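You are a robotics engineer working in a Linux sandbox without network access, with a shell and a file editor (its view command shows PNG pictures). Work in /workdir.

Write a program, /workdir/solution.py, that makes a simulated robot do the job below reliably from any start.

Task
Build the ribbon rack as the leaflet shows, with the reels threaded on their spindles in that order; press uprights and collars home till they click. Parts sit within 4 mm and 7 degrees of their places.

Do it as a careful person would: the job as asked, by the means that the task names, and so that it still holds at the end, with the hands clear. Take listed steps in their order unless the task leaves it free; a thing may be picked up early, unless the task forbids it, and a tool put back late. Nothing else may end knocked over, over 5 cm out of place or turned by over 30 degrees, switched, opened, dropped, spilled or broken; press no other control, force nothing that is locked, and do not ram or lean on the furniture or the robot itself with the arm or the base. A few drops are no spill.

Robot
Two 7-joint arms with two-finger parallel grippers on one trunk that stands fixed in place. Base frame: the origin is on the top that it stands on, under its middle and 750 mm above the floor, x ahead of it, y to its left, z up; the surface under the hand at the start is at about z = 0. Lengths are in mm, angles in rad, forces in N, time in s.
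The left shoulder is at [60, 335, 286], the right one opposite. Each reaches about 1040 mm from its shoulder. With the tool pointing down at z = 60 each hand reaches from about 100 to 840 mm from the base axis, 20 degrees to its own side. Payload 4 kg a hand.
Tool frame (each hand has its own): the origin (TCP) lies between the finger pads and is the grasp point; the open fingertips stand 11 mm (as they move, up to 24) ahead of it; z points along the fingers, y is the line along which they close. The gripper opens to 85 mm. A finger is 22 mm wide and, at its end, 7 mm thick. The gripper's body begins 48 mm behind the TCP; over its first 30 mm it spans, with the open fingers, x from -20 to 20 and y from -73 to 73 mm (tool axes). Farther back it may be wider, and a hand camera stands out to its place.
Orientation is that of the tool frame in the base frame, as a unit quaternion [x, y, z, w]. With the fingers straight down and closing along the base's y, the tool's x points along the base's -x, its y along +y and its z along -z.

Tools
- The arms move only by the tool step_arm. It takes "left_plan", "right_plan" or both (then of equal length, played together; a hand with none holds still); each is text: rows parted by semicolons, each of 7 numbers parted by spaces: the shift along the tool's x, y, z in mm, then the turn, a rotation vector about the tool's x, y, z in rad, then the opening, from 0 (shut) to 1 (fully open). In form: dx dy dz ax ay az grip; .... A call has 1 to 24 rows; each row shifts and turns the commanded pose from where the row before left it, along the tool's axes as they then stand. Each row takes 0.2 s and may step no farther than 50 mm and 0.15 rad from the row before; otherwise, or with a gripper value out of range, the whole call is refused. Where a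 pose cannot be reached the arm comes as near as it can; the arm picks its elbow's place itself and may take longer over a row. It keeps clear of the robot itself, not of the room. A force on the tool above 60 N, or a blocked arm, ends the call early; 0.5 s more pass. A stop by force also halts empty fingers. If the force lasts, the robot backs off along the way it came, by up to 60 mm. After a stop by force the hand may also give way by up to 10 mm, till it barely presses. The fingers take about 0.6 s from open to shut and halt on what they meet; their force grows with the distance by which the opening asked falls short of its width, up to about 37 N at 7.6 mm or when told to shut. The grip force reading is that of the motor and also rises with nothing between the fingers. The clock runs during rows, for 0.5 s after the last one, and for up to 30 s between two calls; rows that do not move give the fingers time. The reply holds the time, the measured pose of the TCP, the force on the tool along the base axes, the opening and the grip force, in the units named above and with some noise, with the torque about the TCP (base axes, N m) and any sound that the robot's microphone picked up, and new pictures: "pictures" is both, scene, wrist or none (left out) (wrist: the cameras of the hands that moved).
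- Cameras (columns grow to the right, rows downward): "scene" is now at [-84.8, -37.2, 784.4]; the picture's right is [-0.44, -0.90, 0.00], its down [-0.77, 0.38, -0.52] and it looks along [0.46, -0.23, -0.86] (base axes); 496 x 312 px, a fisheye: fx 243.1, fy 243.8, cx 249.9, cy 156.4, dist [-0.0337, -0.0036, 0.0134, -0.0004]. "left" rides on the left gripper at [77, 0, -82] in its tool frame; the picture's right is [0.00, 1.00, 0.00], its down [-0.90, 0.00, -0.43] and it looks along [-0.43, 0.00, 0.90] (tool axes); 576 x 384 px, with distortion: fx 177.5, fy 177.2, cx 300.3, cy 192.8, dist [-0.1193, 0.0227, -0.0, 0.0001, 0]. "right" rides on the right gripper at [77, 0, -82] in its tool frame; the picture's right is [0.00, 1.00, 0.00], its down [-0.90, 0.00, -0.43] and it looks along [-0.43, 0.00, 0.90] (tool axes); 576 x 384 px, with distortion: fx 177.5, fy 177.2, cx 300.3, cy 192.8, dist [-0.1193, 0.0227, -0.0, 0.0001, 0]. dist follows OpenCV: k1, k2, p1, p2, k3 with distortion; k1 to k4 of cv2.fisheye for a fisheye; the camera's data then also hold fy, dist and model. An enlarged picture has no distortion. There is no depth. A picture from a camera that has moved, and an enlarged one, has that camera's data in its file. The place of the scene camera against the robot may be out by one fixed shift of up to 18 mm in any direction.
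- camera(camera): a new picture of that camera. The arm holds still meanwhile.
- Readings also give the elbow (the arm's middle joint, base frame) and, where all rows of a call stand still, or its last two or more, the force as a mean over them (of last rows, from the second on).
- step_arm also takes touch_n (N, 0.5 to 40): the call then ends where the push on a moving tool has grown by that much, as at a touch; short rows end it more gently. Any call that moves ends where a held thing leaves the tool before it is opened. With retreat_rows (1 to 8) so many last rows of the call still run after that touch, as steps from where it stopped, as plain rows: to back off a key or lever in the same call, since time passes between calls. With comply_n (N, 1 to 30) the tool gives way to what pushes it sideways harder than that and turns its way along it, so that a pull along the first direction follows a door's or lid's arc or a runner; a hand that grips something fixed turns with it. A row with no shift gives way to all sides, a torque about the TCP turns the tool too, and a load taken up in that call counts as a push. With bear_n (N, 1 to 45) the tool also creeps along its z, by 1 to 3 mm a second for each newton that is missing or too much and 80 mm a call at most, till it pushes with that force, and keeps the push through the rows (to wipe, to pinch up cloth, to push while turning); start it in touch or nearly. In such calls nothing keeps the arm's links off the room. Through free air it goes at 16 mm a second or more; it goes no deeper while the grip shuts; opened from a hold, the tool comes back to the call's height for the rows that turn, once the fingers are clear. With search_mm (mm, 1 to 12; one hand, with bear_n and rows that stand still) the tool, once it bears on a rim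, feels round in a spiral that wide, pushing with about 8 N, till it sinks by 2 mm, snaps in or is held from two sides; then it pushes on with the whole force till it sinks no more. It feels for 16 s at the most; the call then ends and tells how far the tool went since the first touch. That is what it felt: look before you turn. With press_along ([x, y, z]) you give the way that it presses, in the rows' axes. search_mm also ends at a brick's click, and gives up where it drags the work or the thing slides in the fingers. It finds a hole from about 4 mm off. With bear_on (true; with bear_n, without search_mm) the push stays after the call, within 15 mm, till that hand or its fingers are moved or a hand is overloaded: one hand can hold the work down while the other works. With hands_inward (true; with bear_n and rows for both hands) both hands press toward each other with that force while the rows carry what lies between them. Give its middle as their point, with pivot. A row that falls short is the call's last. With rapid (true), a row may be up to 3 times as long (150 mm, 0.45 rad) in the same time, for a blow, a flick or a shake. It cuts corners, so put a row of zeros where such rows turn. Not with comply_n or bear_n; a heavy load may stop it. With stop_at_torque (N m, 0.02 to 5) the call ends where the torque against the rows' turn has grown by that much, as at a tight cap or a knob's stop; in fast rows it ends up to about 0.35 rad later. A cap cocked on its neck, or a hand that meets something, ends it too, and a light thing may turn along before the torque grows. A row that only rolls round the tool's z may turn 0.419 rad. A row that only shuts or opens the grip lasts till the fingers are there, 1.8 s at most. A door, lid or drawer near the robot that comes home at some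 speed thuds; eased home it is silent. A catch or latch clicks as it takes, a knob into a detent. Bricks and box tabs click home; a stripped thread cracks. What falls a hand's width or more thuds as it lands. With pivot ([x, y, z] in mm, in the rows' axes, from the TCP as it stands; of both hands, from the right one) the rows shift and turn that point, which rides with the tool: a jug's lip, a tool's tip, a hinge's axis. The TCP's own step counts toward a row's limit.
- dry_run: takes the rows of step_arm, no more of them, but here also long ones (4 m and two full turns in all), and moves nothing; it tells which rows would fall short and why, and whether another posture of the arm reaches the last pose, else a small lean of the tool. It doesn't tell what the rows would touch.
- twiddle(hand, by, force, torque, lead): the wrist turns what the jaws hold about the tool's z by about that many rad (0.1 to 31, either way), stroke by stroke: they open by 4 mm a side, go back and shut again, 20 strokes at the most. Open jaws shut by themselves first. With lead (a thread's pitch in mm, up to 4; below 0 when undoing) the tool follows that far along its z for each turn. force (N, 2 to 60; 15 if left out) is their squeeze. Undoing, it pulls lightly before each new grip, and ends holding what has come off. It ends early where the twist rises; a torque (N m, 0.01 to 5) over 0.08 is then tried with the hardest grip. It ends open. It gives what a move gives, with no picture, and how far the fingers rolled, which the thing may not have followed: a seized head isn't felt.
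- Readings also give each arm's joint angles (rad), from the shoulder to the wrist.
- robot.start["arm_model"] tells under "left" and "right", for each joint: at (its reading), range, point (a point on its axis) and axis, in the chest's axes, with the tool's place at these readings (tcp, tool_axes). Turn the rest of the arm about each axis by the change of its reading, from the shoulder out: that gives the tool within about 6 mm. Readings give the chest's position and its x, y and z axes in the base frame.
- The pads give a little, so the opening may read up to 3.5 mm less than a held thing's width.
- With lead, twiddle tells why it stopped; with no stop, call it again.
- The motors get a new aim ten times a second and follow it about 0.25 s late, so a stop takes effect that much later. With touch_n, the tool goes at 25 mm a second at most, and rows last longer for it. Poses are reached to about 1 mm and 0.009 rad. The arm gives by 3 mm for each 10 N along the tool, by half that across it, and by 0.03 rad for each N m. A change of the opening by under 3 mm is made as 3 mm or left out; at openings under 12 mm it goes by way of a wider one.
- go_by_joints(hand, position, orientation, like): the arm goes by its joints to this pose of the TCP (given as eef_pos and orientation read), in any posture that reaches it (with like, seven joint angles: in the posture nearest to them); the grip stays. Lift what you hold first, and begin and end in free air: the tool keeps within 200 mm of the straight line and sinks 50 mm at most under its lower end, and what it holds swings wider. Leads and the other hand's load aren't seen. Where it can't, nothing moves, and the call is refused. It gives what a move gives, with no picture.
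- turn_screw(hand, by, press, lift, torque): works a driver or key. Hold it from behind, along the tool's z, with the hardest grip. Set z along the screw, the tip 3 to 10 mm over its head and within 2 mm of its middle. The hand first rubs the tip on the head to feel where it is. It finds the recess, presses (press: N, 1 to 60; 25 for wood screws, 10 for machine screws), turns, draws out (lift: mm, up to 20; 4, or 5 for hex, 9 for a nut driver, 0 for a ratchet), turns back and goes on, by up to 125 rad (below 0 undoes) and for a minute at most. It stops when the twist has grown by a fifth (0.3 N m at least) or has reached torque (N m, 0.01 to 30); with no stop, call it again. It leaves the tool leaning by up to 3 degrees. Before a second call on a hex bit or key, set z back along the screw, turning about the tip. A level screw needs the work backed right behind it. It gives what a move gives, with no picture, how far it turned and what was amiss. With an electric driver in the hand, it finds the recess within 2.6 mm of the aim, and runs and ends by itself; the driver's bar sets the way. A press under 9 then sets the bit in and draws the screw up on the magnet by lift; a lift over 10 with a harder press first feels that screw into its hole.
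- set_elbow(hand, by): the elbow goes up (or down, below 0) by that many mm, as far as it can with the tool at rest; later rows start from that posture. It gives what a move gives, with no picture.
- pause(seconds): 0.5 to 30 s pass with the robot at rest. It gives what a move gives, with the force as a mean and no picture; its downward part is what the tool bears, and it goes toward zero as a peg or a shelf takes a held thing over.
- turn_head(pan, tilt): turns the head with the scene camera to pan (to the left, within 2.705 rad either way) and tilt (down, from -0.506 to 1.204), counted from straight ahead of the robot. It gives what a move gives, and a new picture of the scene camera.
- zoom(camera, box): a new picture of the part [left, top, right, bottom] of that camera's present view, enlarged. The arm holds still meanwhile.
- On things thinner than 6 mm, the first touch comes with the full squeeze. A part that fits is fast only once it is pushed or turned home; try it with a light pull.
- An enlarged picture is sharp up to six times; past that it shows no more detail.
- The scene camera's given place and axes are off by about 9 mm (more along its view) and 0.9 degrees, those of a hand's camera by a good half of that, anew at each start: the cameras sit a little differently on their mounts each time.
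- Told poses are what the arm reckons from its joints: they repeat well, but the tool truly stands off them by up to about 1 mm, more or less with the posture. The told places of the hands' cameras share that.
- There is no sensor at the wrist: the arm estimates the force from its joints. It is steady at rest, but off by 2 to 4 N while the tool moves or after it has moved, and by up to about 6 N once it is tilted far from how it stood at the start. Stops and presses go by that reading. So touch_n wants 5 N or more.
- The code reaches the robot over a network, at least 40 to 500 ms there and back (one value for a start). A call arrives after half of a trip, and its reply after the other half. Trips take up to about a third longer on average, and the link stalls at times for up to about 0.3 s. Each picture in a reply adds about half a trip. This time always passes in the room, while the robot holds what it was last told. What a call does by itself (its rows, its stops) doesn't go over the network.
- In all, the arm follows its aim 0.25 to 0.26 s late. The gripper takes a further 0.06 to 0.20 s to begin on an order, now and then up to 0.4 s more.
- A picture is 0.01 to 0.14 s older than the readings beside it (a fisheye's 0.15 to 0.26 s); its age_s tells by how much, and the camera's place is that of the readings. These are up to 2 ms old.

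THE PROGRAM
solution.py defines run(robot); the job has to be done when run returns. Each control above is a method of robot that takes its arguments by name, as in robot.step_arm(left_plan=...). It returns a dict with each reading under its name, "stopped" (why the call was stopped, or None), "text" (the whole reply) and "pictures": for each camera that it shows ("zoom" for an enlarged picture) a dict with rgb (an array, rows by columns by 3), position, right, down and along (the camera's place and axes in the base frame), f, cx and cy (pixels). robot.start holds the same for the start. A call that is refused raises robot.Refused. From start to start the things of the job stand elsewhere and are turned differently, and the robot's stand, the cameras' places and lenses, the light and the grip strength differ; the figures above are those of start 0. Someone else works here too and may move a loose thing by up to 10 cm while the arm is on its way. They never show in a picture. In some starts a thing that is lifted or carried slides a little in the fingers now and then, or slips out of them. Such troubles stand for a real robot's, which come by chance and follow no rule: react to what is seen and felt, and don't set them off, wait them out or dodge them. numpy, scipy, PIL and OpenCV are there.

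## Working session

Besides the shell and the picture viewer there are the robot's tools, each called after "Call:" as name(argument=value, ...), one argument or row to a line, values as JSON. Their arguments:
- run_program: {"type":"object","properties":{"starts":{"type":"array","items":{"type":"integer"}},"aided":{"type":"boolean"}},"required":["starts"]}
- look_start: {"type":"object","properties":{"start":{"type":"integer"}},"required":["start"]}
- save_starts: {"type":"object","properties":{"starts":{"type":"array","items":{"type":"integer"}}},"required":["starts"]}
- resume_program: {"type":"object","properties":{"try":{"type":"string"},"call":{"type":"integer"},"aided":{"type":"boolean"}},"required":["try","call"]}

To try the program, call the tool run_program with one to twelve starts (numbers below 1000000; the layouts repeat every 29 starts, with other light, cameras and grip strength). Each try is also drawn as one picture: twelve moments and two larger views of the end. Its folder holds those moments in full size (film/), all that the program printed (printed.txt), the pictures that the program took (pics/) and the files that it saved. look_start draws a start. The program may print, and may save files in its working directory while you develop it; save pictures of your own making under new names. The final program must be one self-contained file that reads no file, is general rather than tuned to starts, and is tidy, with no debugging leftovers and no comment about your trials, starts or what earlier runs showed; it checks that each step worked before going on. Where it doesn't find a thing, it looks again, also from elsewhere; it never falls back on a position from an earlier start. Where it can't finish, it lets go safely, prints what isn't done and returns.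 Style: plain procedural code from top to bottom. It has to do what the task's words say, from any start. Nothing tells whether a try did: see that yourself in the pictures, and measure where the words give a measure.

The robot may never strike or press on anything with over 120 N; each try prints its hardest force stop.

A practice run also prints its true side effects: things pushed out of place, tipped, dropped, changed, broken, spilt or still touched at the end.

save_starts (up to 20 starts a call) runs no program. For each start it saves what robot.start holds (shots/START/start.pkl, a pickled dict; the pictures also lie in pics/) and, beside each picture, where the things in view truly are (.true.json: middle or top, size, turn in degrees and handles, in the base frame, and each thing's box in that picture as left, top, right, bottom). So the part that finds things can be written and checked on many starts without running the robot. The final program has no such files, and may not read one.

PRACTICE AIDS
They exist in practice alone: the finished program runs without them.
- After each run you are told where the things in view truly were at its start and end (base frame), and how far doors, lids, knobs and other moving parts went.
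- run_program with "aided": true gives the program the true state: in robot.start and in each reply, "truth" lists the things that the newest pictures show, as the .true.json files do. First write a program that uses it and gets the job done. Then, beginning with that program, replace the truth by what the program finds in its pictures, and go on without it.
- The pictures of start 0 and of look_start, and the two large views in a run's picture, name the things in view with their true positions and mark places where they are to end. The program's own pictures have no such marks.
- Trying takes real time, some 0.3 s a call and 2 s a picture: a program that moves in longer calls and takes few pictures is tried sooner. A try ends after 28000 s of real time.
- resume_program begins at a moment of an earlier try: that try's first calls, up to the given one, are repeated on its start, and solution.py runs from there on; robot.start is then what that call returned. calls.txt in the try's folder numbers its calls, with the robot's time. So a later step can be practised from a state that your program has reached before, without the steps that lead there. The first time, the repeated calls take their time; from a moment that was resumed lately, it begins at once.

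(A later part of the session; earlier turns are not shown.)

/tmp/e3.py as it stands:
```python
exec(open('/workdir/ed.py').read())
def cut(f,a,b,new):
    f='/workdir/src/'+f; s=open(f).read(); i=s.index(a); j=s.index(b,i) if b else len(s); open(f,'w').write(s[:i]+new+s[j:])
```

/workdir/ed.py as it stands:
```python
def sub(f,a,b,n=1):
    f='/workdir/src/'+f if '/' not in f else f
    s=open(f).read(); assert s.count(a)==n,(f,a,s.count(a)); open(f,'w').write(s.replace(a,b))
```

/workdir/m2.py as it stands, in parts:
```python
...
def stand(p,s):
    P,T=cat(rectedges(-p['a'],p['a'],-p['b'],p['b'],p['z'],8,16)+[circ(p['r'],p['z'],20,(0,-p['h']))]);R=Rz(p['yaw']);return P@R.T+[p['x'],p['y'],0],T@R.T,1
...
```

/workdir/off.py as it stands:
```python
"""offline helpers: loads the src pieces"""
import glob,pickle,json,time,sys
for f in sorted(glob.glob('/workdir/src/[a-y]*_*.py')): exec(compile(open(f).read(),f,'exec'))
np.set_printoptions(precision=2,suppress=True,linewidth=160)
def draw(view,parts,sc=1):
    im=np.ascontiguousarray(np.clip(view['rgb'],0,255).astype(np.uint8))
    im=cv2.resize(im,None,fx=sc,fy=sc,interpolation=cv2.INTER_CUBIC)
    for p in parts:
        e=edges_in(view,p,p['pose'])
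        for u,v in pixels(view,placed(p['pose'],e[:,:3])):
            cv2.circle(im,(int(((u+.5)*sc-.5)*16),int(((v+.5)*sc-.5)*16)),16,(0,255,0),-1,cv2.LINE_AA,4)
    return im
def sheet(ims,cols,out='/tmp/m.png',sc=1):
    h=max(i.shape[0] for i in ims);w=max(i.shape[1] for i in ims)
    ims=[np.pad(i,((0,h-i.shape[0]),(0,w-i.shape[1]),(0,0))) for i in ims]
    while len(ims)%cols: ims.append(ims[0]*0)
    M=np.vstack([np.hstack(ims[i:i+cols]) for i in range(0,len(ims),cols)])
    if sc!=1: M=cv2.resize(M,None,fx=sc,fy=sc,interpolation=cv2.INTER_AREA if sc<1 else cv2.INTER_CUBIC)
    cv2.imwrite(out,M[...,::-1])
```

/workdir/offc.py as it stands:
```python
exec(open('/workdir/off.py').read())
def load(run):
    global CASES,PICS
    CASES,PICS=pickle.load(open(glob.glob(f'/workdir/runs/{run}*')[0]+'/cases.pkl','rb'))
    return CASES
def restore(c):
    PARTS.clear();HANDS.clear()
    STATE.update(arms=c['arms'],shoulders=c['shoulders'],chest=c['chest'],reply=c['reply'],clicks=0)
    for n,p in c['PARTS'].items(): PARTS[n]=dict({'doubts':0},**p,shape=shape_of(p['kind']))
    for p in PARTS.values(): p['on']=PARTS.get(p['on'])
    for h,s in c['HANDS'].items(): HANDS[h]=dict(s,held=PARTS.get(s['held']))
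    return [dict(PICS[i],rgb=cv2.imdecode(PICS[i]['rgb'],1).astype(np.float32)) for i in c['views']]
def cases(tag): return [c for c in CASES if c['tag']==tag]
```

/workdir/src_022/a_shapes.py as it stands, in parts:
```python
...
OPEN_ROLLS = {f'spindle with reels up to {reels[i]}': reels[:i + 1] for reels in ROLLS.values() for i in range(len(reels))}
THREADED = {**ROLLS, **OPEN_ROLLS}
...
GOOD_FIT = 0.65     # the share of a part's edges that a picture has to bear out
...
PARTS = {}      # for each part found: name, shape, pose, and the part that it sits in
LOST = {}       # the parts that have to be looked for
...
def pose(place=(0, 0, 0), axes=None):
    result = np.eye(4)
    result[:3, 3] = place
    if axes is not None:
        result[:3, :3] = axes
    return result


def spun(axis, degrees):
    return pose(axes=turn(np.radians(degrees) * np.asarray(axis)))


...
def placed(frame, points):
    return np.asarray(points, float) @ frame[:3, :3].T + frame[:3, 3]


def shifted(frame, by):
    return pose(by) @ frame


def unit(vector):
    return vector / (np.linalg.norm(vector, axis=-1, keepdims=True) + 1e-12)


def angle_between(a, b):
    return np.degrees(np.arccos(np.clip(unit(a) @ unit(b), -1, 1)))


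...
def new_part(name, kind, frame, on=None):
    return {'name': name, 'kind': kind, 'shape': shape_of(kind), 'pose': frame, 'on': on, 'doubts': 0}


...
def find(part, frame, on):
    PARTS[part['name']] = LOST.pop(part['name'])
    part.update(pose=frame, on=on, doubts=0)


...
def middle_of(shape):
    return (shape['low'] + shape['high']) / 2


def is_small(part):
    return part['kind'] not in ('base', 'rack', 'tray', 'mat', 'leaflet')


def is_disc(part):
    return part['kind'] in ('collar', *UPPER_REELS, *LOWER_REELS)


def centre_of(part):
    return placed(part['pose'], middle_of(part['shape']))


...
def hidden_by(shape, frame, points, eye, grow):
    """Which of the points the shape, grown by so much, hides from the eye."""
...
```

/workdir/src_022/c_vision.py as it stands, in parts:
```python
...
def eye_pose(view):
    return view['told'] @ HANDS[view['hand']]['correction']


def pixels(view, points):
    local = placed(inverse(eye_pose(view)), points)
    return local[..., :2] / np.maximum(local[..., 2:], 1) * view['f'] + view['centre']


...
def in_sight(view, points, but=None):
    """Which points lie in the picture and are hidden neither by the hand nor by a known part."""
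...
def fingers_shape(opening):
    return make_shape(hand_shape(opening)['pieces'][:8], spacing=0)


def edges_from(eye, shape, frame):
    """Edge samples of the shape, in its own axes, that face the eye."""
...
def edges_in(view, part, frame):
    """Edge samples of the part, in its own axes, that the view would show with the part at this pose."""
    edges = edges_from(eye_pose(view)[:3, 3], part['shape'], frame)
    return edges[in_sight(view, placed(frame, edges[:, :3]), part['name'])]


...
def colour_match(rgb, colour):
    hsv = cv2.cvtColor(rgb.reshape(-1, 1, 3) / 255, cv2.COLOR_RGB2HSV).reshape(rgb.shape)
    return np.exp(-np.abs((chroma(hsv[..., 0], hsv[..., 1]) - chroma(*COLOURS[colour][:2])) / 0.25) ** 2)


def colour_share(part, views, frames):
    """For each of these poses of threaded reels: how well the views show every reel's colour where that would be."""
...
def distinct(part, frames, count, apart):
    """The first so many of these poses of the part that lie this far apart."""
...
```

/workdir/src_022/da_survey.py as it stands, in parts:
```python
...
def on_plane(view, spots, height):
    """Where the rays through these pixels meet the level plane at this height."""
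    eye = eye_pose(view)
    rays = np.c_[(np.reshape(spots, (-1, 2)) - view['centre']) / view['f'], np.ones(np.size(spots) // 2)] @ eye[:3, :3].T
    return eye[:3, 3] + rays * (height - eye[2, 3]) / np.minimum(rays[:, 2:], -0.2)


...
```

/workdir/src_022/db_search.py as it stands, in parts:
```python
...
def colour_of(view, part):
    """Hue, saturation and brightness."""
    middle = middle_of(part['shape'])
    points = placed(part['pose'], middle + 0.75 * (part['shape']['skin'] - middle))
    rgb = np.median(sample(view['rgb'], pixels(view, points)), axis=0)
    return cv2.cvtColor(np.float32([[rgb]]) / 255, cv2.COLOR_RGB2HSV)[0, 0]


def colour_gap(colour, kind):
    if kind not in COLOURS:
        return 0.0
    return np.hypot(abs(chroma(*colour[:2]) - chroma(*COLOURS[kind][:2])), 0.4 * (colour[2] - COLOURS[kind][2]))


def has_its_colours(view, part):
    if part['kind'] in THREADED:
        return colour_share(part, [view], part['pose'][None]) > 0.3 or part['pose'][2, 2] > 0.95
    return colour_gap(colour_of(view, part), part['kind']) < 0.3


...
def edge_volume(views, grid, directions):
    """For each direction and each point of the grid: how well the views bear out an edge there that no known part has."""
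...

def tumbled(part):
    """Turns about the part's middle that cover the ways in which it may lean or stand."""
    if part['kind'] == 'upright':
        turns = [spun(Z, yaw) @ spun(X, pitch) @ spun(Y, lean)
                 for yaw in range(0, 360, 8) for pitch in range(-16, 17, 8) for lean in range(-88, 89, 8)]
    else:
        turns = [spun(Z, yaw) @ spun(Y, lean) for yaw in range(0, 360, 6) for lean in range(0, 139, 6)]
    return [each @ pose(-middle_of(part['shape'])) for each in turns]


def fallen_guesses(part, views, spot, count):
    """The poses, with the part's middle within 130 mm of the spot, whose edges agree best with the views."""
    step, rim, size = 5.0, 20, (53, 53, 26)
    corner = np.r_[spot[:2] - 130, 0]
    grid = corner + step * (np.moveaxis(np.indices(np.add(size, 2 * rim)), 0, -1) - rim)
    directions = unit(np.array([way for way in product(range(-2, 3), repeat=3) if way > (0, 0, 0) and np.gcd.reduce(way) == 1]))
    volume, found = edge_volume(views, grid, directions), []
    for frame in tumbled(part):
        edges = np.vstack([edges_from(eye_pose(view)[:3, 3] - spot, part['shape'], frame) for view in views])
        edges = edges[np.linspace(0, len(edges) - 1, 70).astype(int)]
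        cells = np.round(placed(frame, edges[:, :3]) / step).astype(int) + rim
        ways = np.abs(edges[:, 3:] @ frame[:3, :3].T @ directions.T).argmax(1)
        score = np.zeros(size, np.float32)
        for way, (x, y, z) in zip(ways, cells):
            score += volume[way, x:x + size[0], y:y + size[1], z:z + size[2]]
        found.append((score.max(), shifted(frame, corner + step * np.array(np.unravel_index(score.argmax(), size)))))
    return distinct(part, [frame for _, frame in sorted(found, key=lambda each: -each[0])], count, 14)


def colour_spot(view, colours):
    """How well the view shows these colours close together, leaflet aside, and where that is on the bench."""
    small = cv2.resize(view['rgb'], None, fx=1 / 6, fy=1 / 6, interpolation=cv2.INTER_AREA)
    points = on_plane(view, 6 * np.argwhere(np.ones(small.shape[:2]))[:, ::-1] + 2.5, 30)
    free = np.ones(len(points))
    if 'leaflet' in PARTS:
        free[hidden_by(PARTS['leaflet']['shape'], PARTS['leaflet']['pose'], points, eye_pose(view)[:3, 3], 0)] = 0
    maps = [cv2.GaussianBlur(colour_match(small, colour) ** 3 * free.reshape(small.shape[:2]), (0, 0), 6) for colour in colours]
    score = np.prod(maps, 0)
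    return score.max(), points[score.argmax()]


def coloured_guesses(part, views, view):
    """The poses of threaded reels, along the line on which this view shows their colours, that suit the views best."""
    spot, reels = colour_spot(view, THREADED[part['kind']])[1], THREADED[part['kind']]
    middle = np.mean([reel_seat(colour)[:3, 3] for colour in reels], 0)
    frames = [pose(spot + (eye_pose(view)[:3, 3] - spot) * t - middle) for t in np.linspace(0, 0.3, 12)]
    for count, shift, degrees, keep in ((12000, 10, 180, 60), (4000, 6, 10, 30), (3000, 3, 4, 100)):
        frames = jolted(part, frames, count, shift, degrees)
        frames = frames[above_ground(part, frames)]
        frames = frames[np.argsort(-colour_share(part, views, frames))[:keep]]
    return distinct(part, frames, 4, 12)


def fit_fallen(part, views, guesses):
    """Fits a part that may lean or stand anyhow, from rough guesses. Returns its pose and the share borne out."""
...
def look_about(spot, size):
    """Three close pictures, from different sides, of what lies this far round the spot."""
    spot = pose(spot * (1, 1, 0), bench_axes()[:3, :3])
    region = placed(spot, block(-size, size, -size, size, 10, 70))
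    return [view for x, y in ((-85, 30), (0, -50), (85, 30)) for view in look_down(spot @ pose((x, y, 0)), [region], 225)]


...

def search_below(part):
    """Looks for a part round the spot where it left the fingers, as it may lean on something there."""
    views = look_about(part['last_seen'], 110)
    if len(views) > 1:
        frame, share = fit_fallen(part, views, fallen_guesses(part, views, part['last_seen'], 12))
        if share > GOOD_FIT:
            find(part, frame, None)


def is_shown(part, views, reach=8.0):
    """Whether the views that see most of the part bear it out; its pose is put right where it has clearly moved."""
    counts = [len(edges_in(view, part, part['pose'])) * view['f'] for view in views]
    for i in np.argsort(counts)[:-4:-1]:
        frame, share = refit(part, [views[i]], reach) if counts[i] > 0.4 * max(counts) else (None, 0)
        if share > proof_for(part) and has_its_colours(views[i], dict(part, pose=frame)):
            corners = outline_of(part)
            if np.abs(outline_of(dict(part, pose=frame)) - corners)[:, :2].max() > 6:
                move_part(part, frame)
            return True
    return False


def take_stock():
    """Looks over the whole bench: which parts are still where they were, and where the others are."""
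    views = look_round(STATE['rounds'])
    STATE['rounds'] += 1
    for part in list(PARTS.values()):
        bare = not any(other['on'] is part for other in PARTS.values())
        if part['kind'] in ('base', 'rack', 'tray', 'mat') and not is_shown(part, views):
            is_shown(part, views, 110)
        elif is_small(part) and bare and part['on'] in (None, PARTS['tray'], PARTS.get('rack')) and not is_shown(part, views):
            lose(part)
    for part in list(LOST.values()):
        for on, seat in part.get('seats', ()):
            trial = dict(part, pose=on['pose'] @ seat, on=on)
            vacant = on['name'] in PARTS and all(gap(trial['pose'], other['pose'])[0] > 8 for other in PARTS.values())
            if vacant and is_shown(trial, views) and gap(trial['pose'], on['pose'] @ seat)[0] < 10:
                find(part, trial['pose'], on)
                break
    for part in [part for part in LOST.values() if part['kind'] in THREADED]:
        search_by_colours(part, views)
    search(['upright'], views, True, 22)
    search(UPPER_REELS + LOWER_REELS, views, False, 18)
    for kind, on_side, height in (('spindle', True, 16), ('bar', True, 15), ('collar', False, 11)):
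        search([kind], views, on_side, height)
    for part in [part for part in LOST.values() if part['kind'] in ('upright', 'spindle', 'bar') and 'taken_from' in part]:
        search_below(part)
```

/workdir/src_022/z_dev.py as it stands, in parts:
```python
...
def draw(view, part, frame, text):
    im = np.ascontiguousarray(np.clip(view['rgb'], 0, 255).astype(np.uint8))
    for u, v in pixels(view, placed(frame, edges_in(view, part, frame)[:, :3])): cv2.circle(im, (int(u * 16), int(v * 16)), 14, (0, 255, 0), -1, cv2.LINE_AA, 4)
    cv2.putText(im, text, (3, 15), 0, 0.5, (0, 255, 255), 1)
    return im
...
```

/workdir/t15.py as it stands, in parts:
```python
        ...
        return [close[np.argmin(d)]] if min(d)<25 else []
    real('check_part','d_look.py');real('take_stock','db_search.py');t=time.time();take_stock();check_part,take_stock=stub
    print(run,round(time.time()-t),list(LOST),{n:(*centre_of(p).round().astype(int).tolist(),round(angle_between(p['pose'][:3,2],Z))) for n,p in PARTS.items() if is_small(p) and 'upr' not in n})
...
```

View /tmp/m.png

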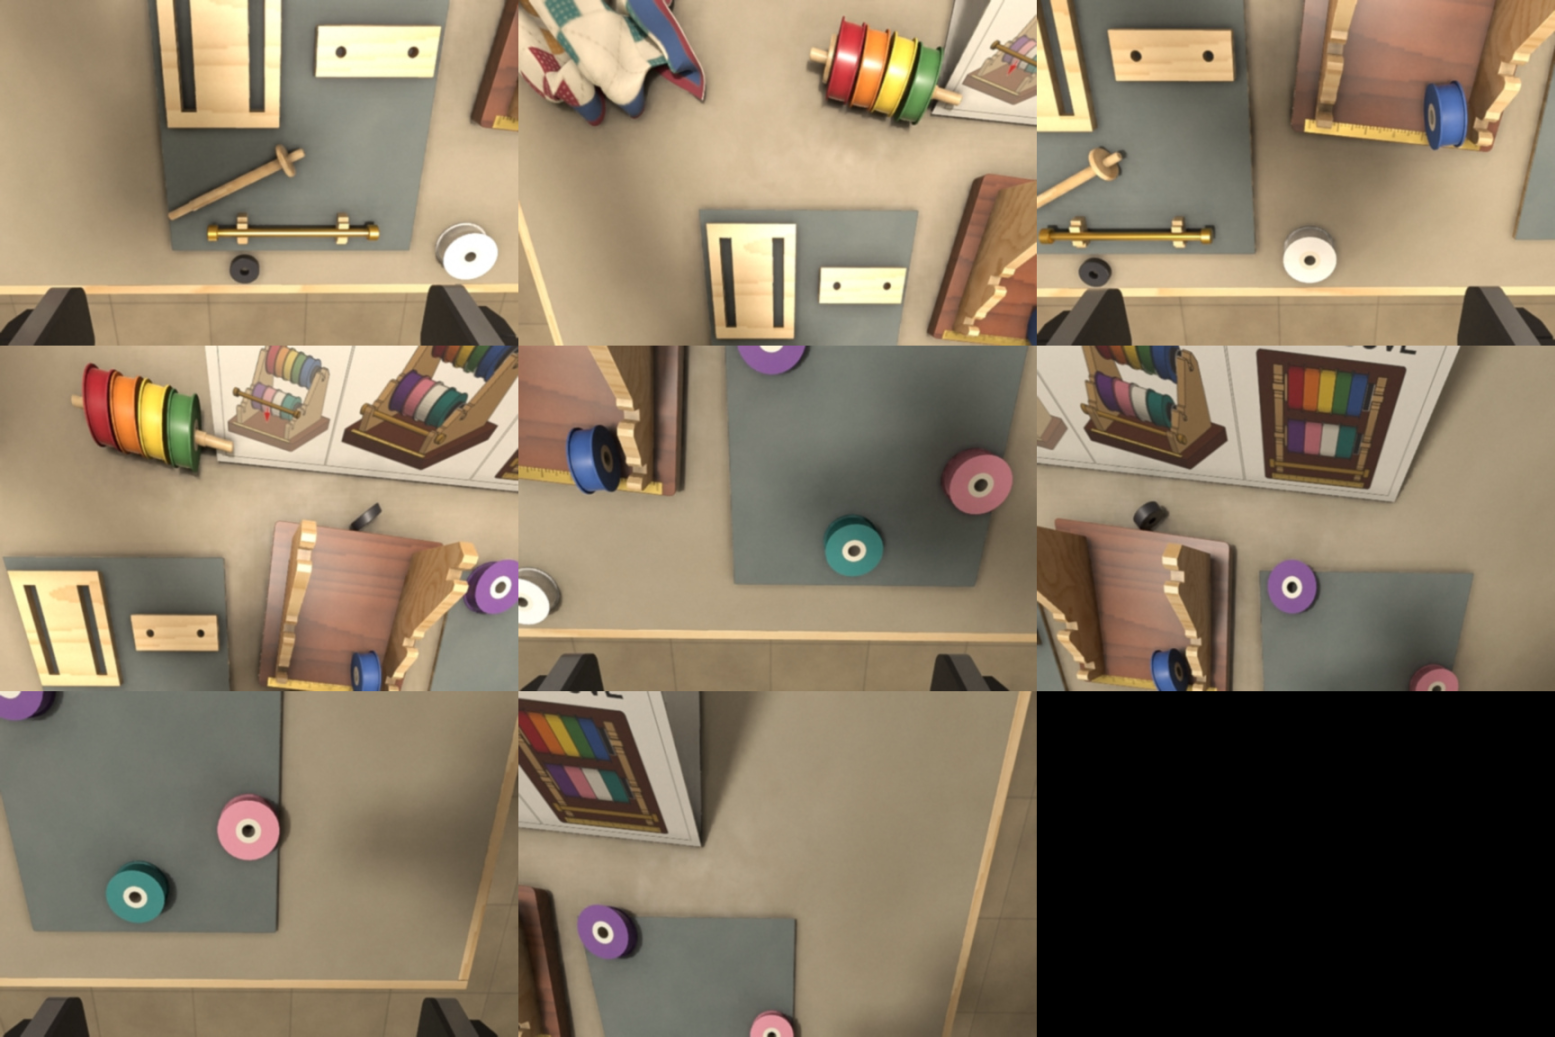

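```bash
cd /workdir && cat > /tmp/p.py <<'E'
exec(open('/tmp/e3.py').read())
cut('db_search.py','def tumbled(part):','def coloured_guesses(','''def tumbled(part):
    """Turns about the part's middle that cover the ways in which it may lean or stand."""
    if part['kind'] == 'upright':
        angles = product(range(0, 360, 8), range(-16, 17, 8), range(-88, 89, 8))
    elif is_disc(part):
        angles = product(range(0, 360, 12), [0], range(0, 91, 10))
    else:
        angles = product(range(0, 360, 6), [0], range(0, 139, 6))
    return [spun(Z, yaw) @ spun(X, pitch) @ spun(Y, lean) @ pose(-middle_of(part['shape'])) for yaw, pitch, lean in angles]


def fallen_guesses(part, views, spot, count):
    """The poses, with the part's middle round this spot, whose edges agree best with the views."""
    step, rim, size = (3.0, 11, (27, 27, 24)) if is_disc(part) else (5.0, 20, (53, 53, 26))
    corner = np.r_[spot[:2] - step * (size[0] // 2), 0]
    grid = corner + step * (np.moveaxis(np.indices(np.add(size, 2 * rim)), 0, -1) - rim)
    directions = unit(np.array([way for way in product(range(-2, 3), repeat=3) if way > (0, 0, 0) and np.gcd.reduce(way) == 1]))
    volume, found = edge_volume(views, grid, directions), []
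    for frame in tumbled(part):
        edges = np.vstack([edges_from(eye_pose(view)[:3, 3] - spot, part['shape'], frame) for view in views])
        edges = edges[np.linspace(0, len(edges) - 1, 70).astype(int)]
        cells = np.round(placed(frame, edges[:, :3]) / step).astype(int) + rim
        ways = np.abs(edges[:, 3:] @ frame[:3, :3].T @ directions.T).argmax(1)
        score = np.zeros(size, np.float32)
        for way, (x, y, z) in zip(ways, cells):
            score += volume[way, x:x + size[0], y:y + size[1], z:z + size[2]]
        found.append((score.max(), shifted(frame, corner + step * np.array(np.unravel_index(score.argmax(), size)))))
    return distinct(part, [frame for _, frame in sorted(found, key=lambda each: -each[0])], count, 14)


def colour_spot(view, colours):
    """How clearly the view shows a patch of these colours that is no known thing, and where that is on the bench."""
    small = cv2.resize(view['rgb'], None, fx=1 / 6, fy=1 / 6, interpolation=cv2.INTER_AREA)
    spots, eye = 6 * np.argwhere(np.ones(small.shape[:2]))[:, ::-1] + 2.5, eye_pose(view)[:3, 3]
    known = [(part['shape'], part['pose']) for part in PARTS.values() if is_small(part) or part['kind'] == 'leaflet']
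    known.append((fingers_shape(view['opening']), view['tool']))
    free = ~np.any([hidden_by(*thing, on_plane(view, spots, 0), eye, 2) for thing in known], 0).reshape(small.shape[:2])
    blur, score = (10 if len(colours) == 1 else 26) * view['f'] / eye[2] / 6, 1.0
    for colour in colours:
        match = colour_match(small, colour) ** 3 * free
        if colour in ('white', 'collar'):
            match *= np.exp(-((small.max(2) / 255 - (colour == 'white') * 0.8 - 0.15) / 0.2) ** 2)
        score = score * np.maximum(0, cv2.GaussianBlur(match, (0, 0), blur) - cv2.GaussianBlur(match, (0, 0), 3 * blur))
    return score.max(), on_plane(view, spots[score.argmax()], 30)[0]


''')
sub('db_search.py','def search_below(part):','''def search_tumbled(part, views):
    """Looks for a lost reel or collar, which may lean or stand on its rim, wherever the views show its colour."""
    tried = []
    for _, spot in sorted((colour_spot(view, [part['kind']]) for view in views), key=lambda found: -found[0]):
        seeing = [view for view in views if in_sight(view, spot[None])[0]]
        if seeing and len(tried) < 4 and all(np.linalg.norm(spot - other) > 25 for other in tried):
            tried.append(spot)
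            rough, share = fit_fallen(part, seeing, fallen_guesses(part, seeing, spot, 8))
            close = look_about(rough[:3, 3], 50) if share > GOOD_FIT - 0.15 else []
            if close:
                frame, share = fit_fallen(part, close, [rough] + fallen_guesses(part, close, rough[:3, 3], 4))
                if share > GOOD_FIT and any(has_its_colours(view, dict(part, pose=frame)) for view in close):
                    return find(part, frame, None)
    return None


def search_below(part):''')
sub('db_search.py',"""    for part in [part for part in LOST.values() if part['kind'] in ('upright', 'spindle', 'bar') and 'taken_from' in part]:
        search_below(part)""","""    for part in list(LOST.values()):
        if is_disc(part):
            search_tumbled(part, views)
        elif part['kind'] not in THREADED and 'taken_from' in part:
            search_below(part)""")
E
python3 /tmp/p.py; cat > t29.py <<'E'
"""tumbled disc search on round views: run round kinds"""
exec(open('/workdir/offc.py').read())
load(sys.argv[1]);R=cases('round');ims=[]
for r in sys.argv[2].split(','):
  for kind in sys.argv[3].split(','):
    views=restore(R[int(r)]);PARTS.pop(kind,None);part=new_part('x',kind.split()[0],pose());tried=[];t=time.time()
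    for sc, spot in sorted((colour_spot(view, [part['kind']]) for view in views), key=lambda found: -found[0]):
        seeing = [view for view in views if in_sight(view, spot[None])[0]]
        if seeing and len(tried) < 4 and all(np.linalg.norm(spot - other) > 25 for other in tried):
            tried.append(spot)
            rough, share = fit_fallen(part, seeing, fallen_guesses(part, seeing, spot, 8))
            p=dict(part,pose=rough)
            print(r,kind,round(sc,2),spot[:2].round(),len(seeing),round(share,2),rough[:3,3].round(),round(angle_between(rough[:3,2],Z)),[round(colour_gap(colour_of(v,p),p['kind']),2) for v in seeing],round(time.time()-t,1))
            for v in seeing[:2]:
                u=pixels(v,rough[:3,3]).astype(int)*2;im=np.pad(draw(v,[p],2),((200,200),(200,200),(0,0)));ims.append(im[u[1]+100:u[1]+300,u[0]+100:u[0]+300])
sheet(ims,8)
E
python3 t29.py 022_start7 1,2 blue,collar,white
```

```text
1 blue 0.51 [520. -59.] 4 0.88 [524. -70.  50.] 90 [np.float64(0.01), np.float64(0.02), np.float64(0.14), np.float64(0.12)] 4.1
1 blue 0.45 [521. -89.] 5 0.83 [524. -70.  50.] 90 [np.float64(0.17), np.float64(0.01), np.float64(0.03), np.float64(0.15), np.float64(0.13)] 8.4
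1 blue 0.43 [549. -83.] 2 0.92 [524. -70.  50.] 90 [np.float64(0.0), np.float64(0.22)] 10.5
1 blue 0.0 [433. 268.] 2 0.71 [421. 229.  34.] 88 [np.float64(0.61), np.float64(0.59)] 12.6
1 collar 0.23 [361. -74.] 2 0.87 [364. -80.  14.] 90 [np.float64(0.07), np.float64(0.17)] 2.1
1 collar 0.23 [593. 252.] 2 0.48 [633. 208.  50.] 61 [np.float64(0.05), np.float64(0.07)] 4.1
1 collar 0.2 [ 582. -459.] 1 0.94 [ 606. -439.   41.] 72 [np.float64(0.35)] 5.3
1 collar 0.14 [ 449. -292.] 4 0.56 [ 488. -308.   75.] 78 [np.float64(0.3), np.float64(0.3), np.float64(0.4), np.float64(0.39)] 8.8
1 white 0.46 [ 679. -172.] 3 0.69 [ 676. -178.   14.] 3 [np.float64(0.07), np.float64(0.1), np.float64(0.04)] 3.2
1 white 0.36 [ 426. -386.] 2 0.71 [ 430. -412.   58.] 87 [np.float64(0.15), np.float64(0.31)] 5.3
1 white 0.09 [ 384. -140.] 1 0.84 [343. -98.  34.] 78 [np.float64(0.21)] 6.5
1 white 0.03 [394. -11.] 2 0.76 [420.   2.  45.] 80 [np.float64(0.46), np.float64(0.41)] 8.5
2 blue 0.52 [513. -47.] 1 0.96 [489. -30.  57.] 88 [np.float64(0.92)] 1.4
2 blue 0.51 [521. -93.] 4 0.87 [523. -70.  50.] 90 [np.float64(0.59), np.float64(0.16), np.float64(0.03), np.float64(0.18)] 4.9
2 blue 0.42 [539. -68.] 5 0.83 [523. -70.  50.] 90 [np.float64(0.88), np.float64(0.61), np.float64(0.16), np.float64(0.03), np.float64(0.23)] 9.3
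2 blue 0.0 [ 586. -469.] 4 0.57 [ 553. -432.   58.] 86 [np.float64(0.62), np.float64(0.63), np.float64(0.59), np.float64(0.59)] 13.0
2 collar 0.3 [363. -76.] 2 0.65 [364. -81.  13.] 93 [np.float64(0.25), np.float64(0.11)] 2.1
2 collar 0.25 [637. 260.] 1 0.56 [628. 268.  45.] 64 [np.float64(0.05)] 3.3
2 collar 0.18 [ 627. -387.] 2 0.77 [ 584. -388.   45.] 95 [np.float64(0.37), np.float64(0.09)] 5.2
2 collar 0.17 [641.  49.] 2 0.59 [657.  58.   9.] 70 [np.float64(0.07), np.float64(0.05)] 7.2
2 white 0.44 [ 669. -182.] 2 0.65 [ 678. -177.   11.] 2 [np.float64(0.07), np.float64(0.07)] 2.3
2 white 0.38 [ 479. -298.] 3 0.67 [ 491. -292.   53.] 88 [np.float64(0.29), np.float64(0.07), np.float64(0.23)] 5.3
2 white 0.33 [ 507. -428.] 2 0.74 [ 530. -425.   64.] 86 [np.float64(0.33), np.float64(0.11)] 7.4
2 white 0.32 [ 545. -116.] 4 0.62 [541. -84.  50.] 84 [np.float64(0.28), np.float64(0.27), np.float64(0.24), np.float64(0.37)] 11.3
```

View /tmp/m.png

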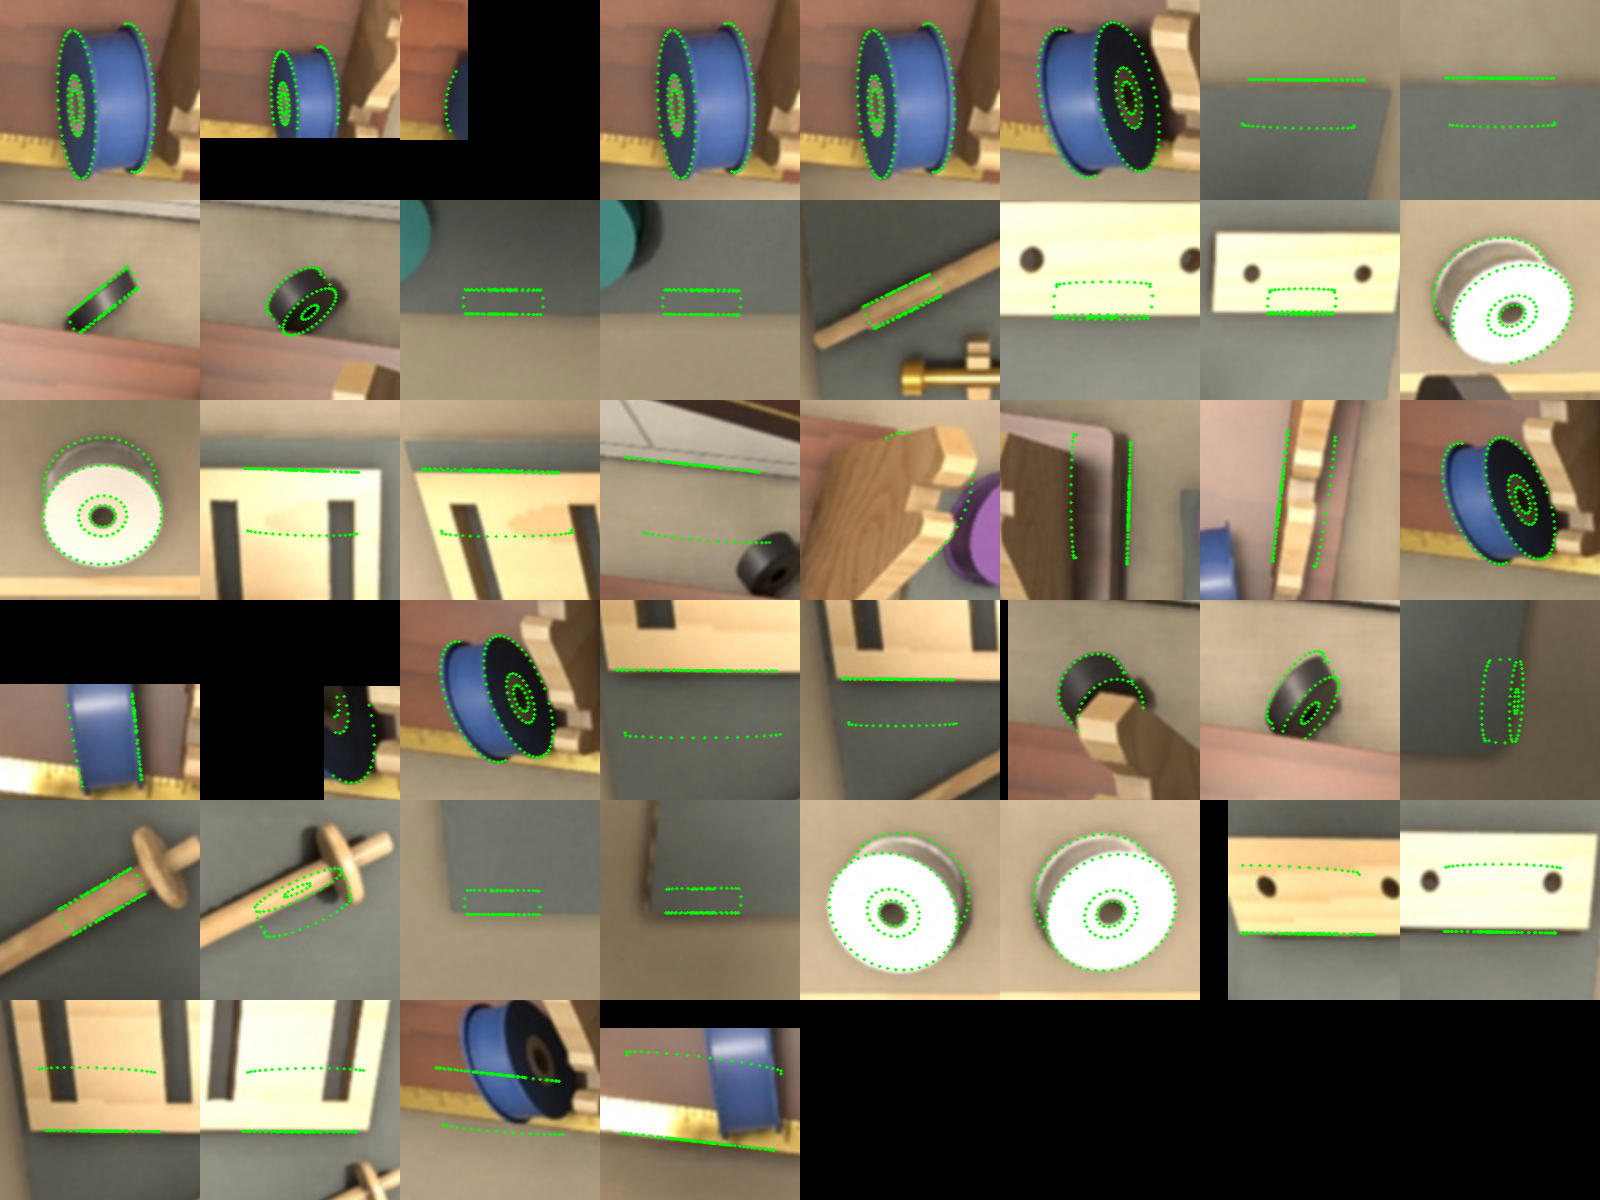

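```bash
cd /workdir && grep -h -o "heard: [a-z, ]*" runs/0[12]*/log.txt | tr ',' '\n' | sed 's/heard://; s/ stopped.*//; s/ the .*//' | sort | uniq -c; grep -l "heard:.*pop" runs/*/log.txt; cat > /tmp/p.py <<'E'
exec(open('/tmp/e3.py').read())
cut('db_search.py','def search_tumbled(part, views):','def is_shown(','''def search_near(part, spots):
    """Looks closely round these spots for a lost part that may lean on something or stand on its rim."""
    for spot in spots:
        views = look_about(spot, 65 if is_disc(part) else 110)
        if len(views) > 1:
            frame, share = fit_fallen(part, views, fallen_guesses(part, views, spot, 12))
            if share > GOOD_FIT and any(has_its_colours(view, dict(part, pose=frame)) for view in views):
                find(part, frame, None)
                return


def colour_spots(views, colour):
    """The few spots at which the views show this colour best."""
    spots = []
    for score, spot in sorted((colour_spot(view, [colour]) for view in views), key=lambda found: -found[0]):
        if score > 0.05 and all(np.linalg.norm(spot - other) > 30 for other in spots):
            spots.append(spot)
    return spots[:3]


''')
sub('db_search.py',"search_tumbled(part, views)","search_near(part, colour_spots(views, part['kind']))")
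sub('db_search.py',"search_below(part)","search_near(part, [part['last_seen']])")
E
python3 /tmp/p.py; cat > t30.py <<'E'
"""open roll on round views"""
exec(open('/workdir/offc.py').read())
load(sys.argv[1]);R=cases('round');ims=[]
for r in sys.argv[2].split(','):
  for kind in [k for k in OPEN_ROLLS if OPEN_ROLLS[k][0]==sys.argv[3]][::-1]:
    views=restore(R[int(r)]);part=new_part('x',kind,pose());t=time.time();reels=THREADED[kind]
    G=coloured_guesses(part, views, max(views, key=lambda view: colour_spot(view, reels)[0]))
    frame,share=fit_fallen(part,views,G);p=dict(part,pose=frame)
    print(r,kind,colour_share(part,views,np.array(G)),round(share,2),colour_share(part,views,frame[None]),centre_of(p).round(),round(time.time()-t,1))
    for v in sorted(views,key=lambda v:-len(edges_in(v,p,frame)))[:2]:
        u=pixels(v,centre_of(p)).astype(int);im=np.pad(draw(v,[p]),((200,200),(200,200),(0,0)));ims.append(im[u[1]+100:u[1]+300,u[0]+80:u[0]+320])
sheet(ims,6)
E
python3 t30.py 022_start7 1,2 red
```

```text
      2  pop
    176  snap
     31  thud
runs/020_start9/log.txt
runs/022_start7/log.txt
1 spindle with reels up to blue [0.25 0.25 0.23 0.22] 0.25 [0.18] [ 307. -514.  123.] 1.6
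1 spindle with reels up to green [0.29 0.28 0.28 0.28] 0.26 [0.07] [ 274. -603.   93.] 1.2
1 spindle with reels up to yellow [0.71 0.66 0.65 0.64] 0.36 [0.72] [ 295. -293.   26.] 1.4
1 spindle with reels up to orange [0.68 0.65 0.63 0.63] 0.32 [0.55] [ 341. -304.  166.] 1.4
1 spindle with reels up to red [0.8  0.76 0.76 0.76] 0.34 [0.06] [ 342. -305.  155.] 1.1
2 spindle with reels up to blue [0.11 0.11 0.11 0.11] 0.17 [0.08] [ 460. -423.   89.] 1.7
2 spindle with reels up to green [0.23 0.23 0.22 0.22] 0.21 [0.21] [424. -41.  77.] 1.5
2 spindle with reels up to yellow [0.4  0.39 0.39 0.38] 0.31 [0.35] [ 519. -164.   95.] 1.9
2 spindle with reels up to orange [0.41 0.41 0.41 0.41] 0.23 [0.36] [ 484. -111.  118.] 1.4
2 spindle with reels up to red [0.45 0.45 0.45 0.45] 0.22 [0.] [ 295. -593.   76.] 0.7
```

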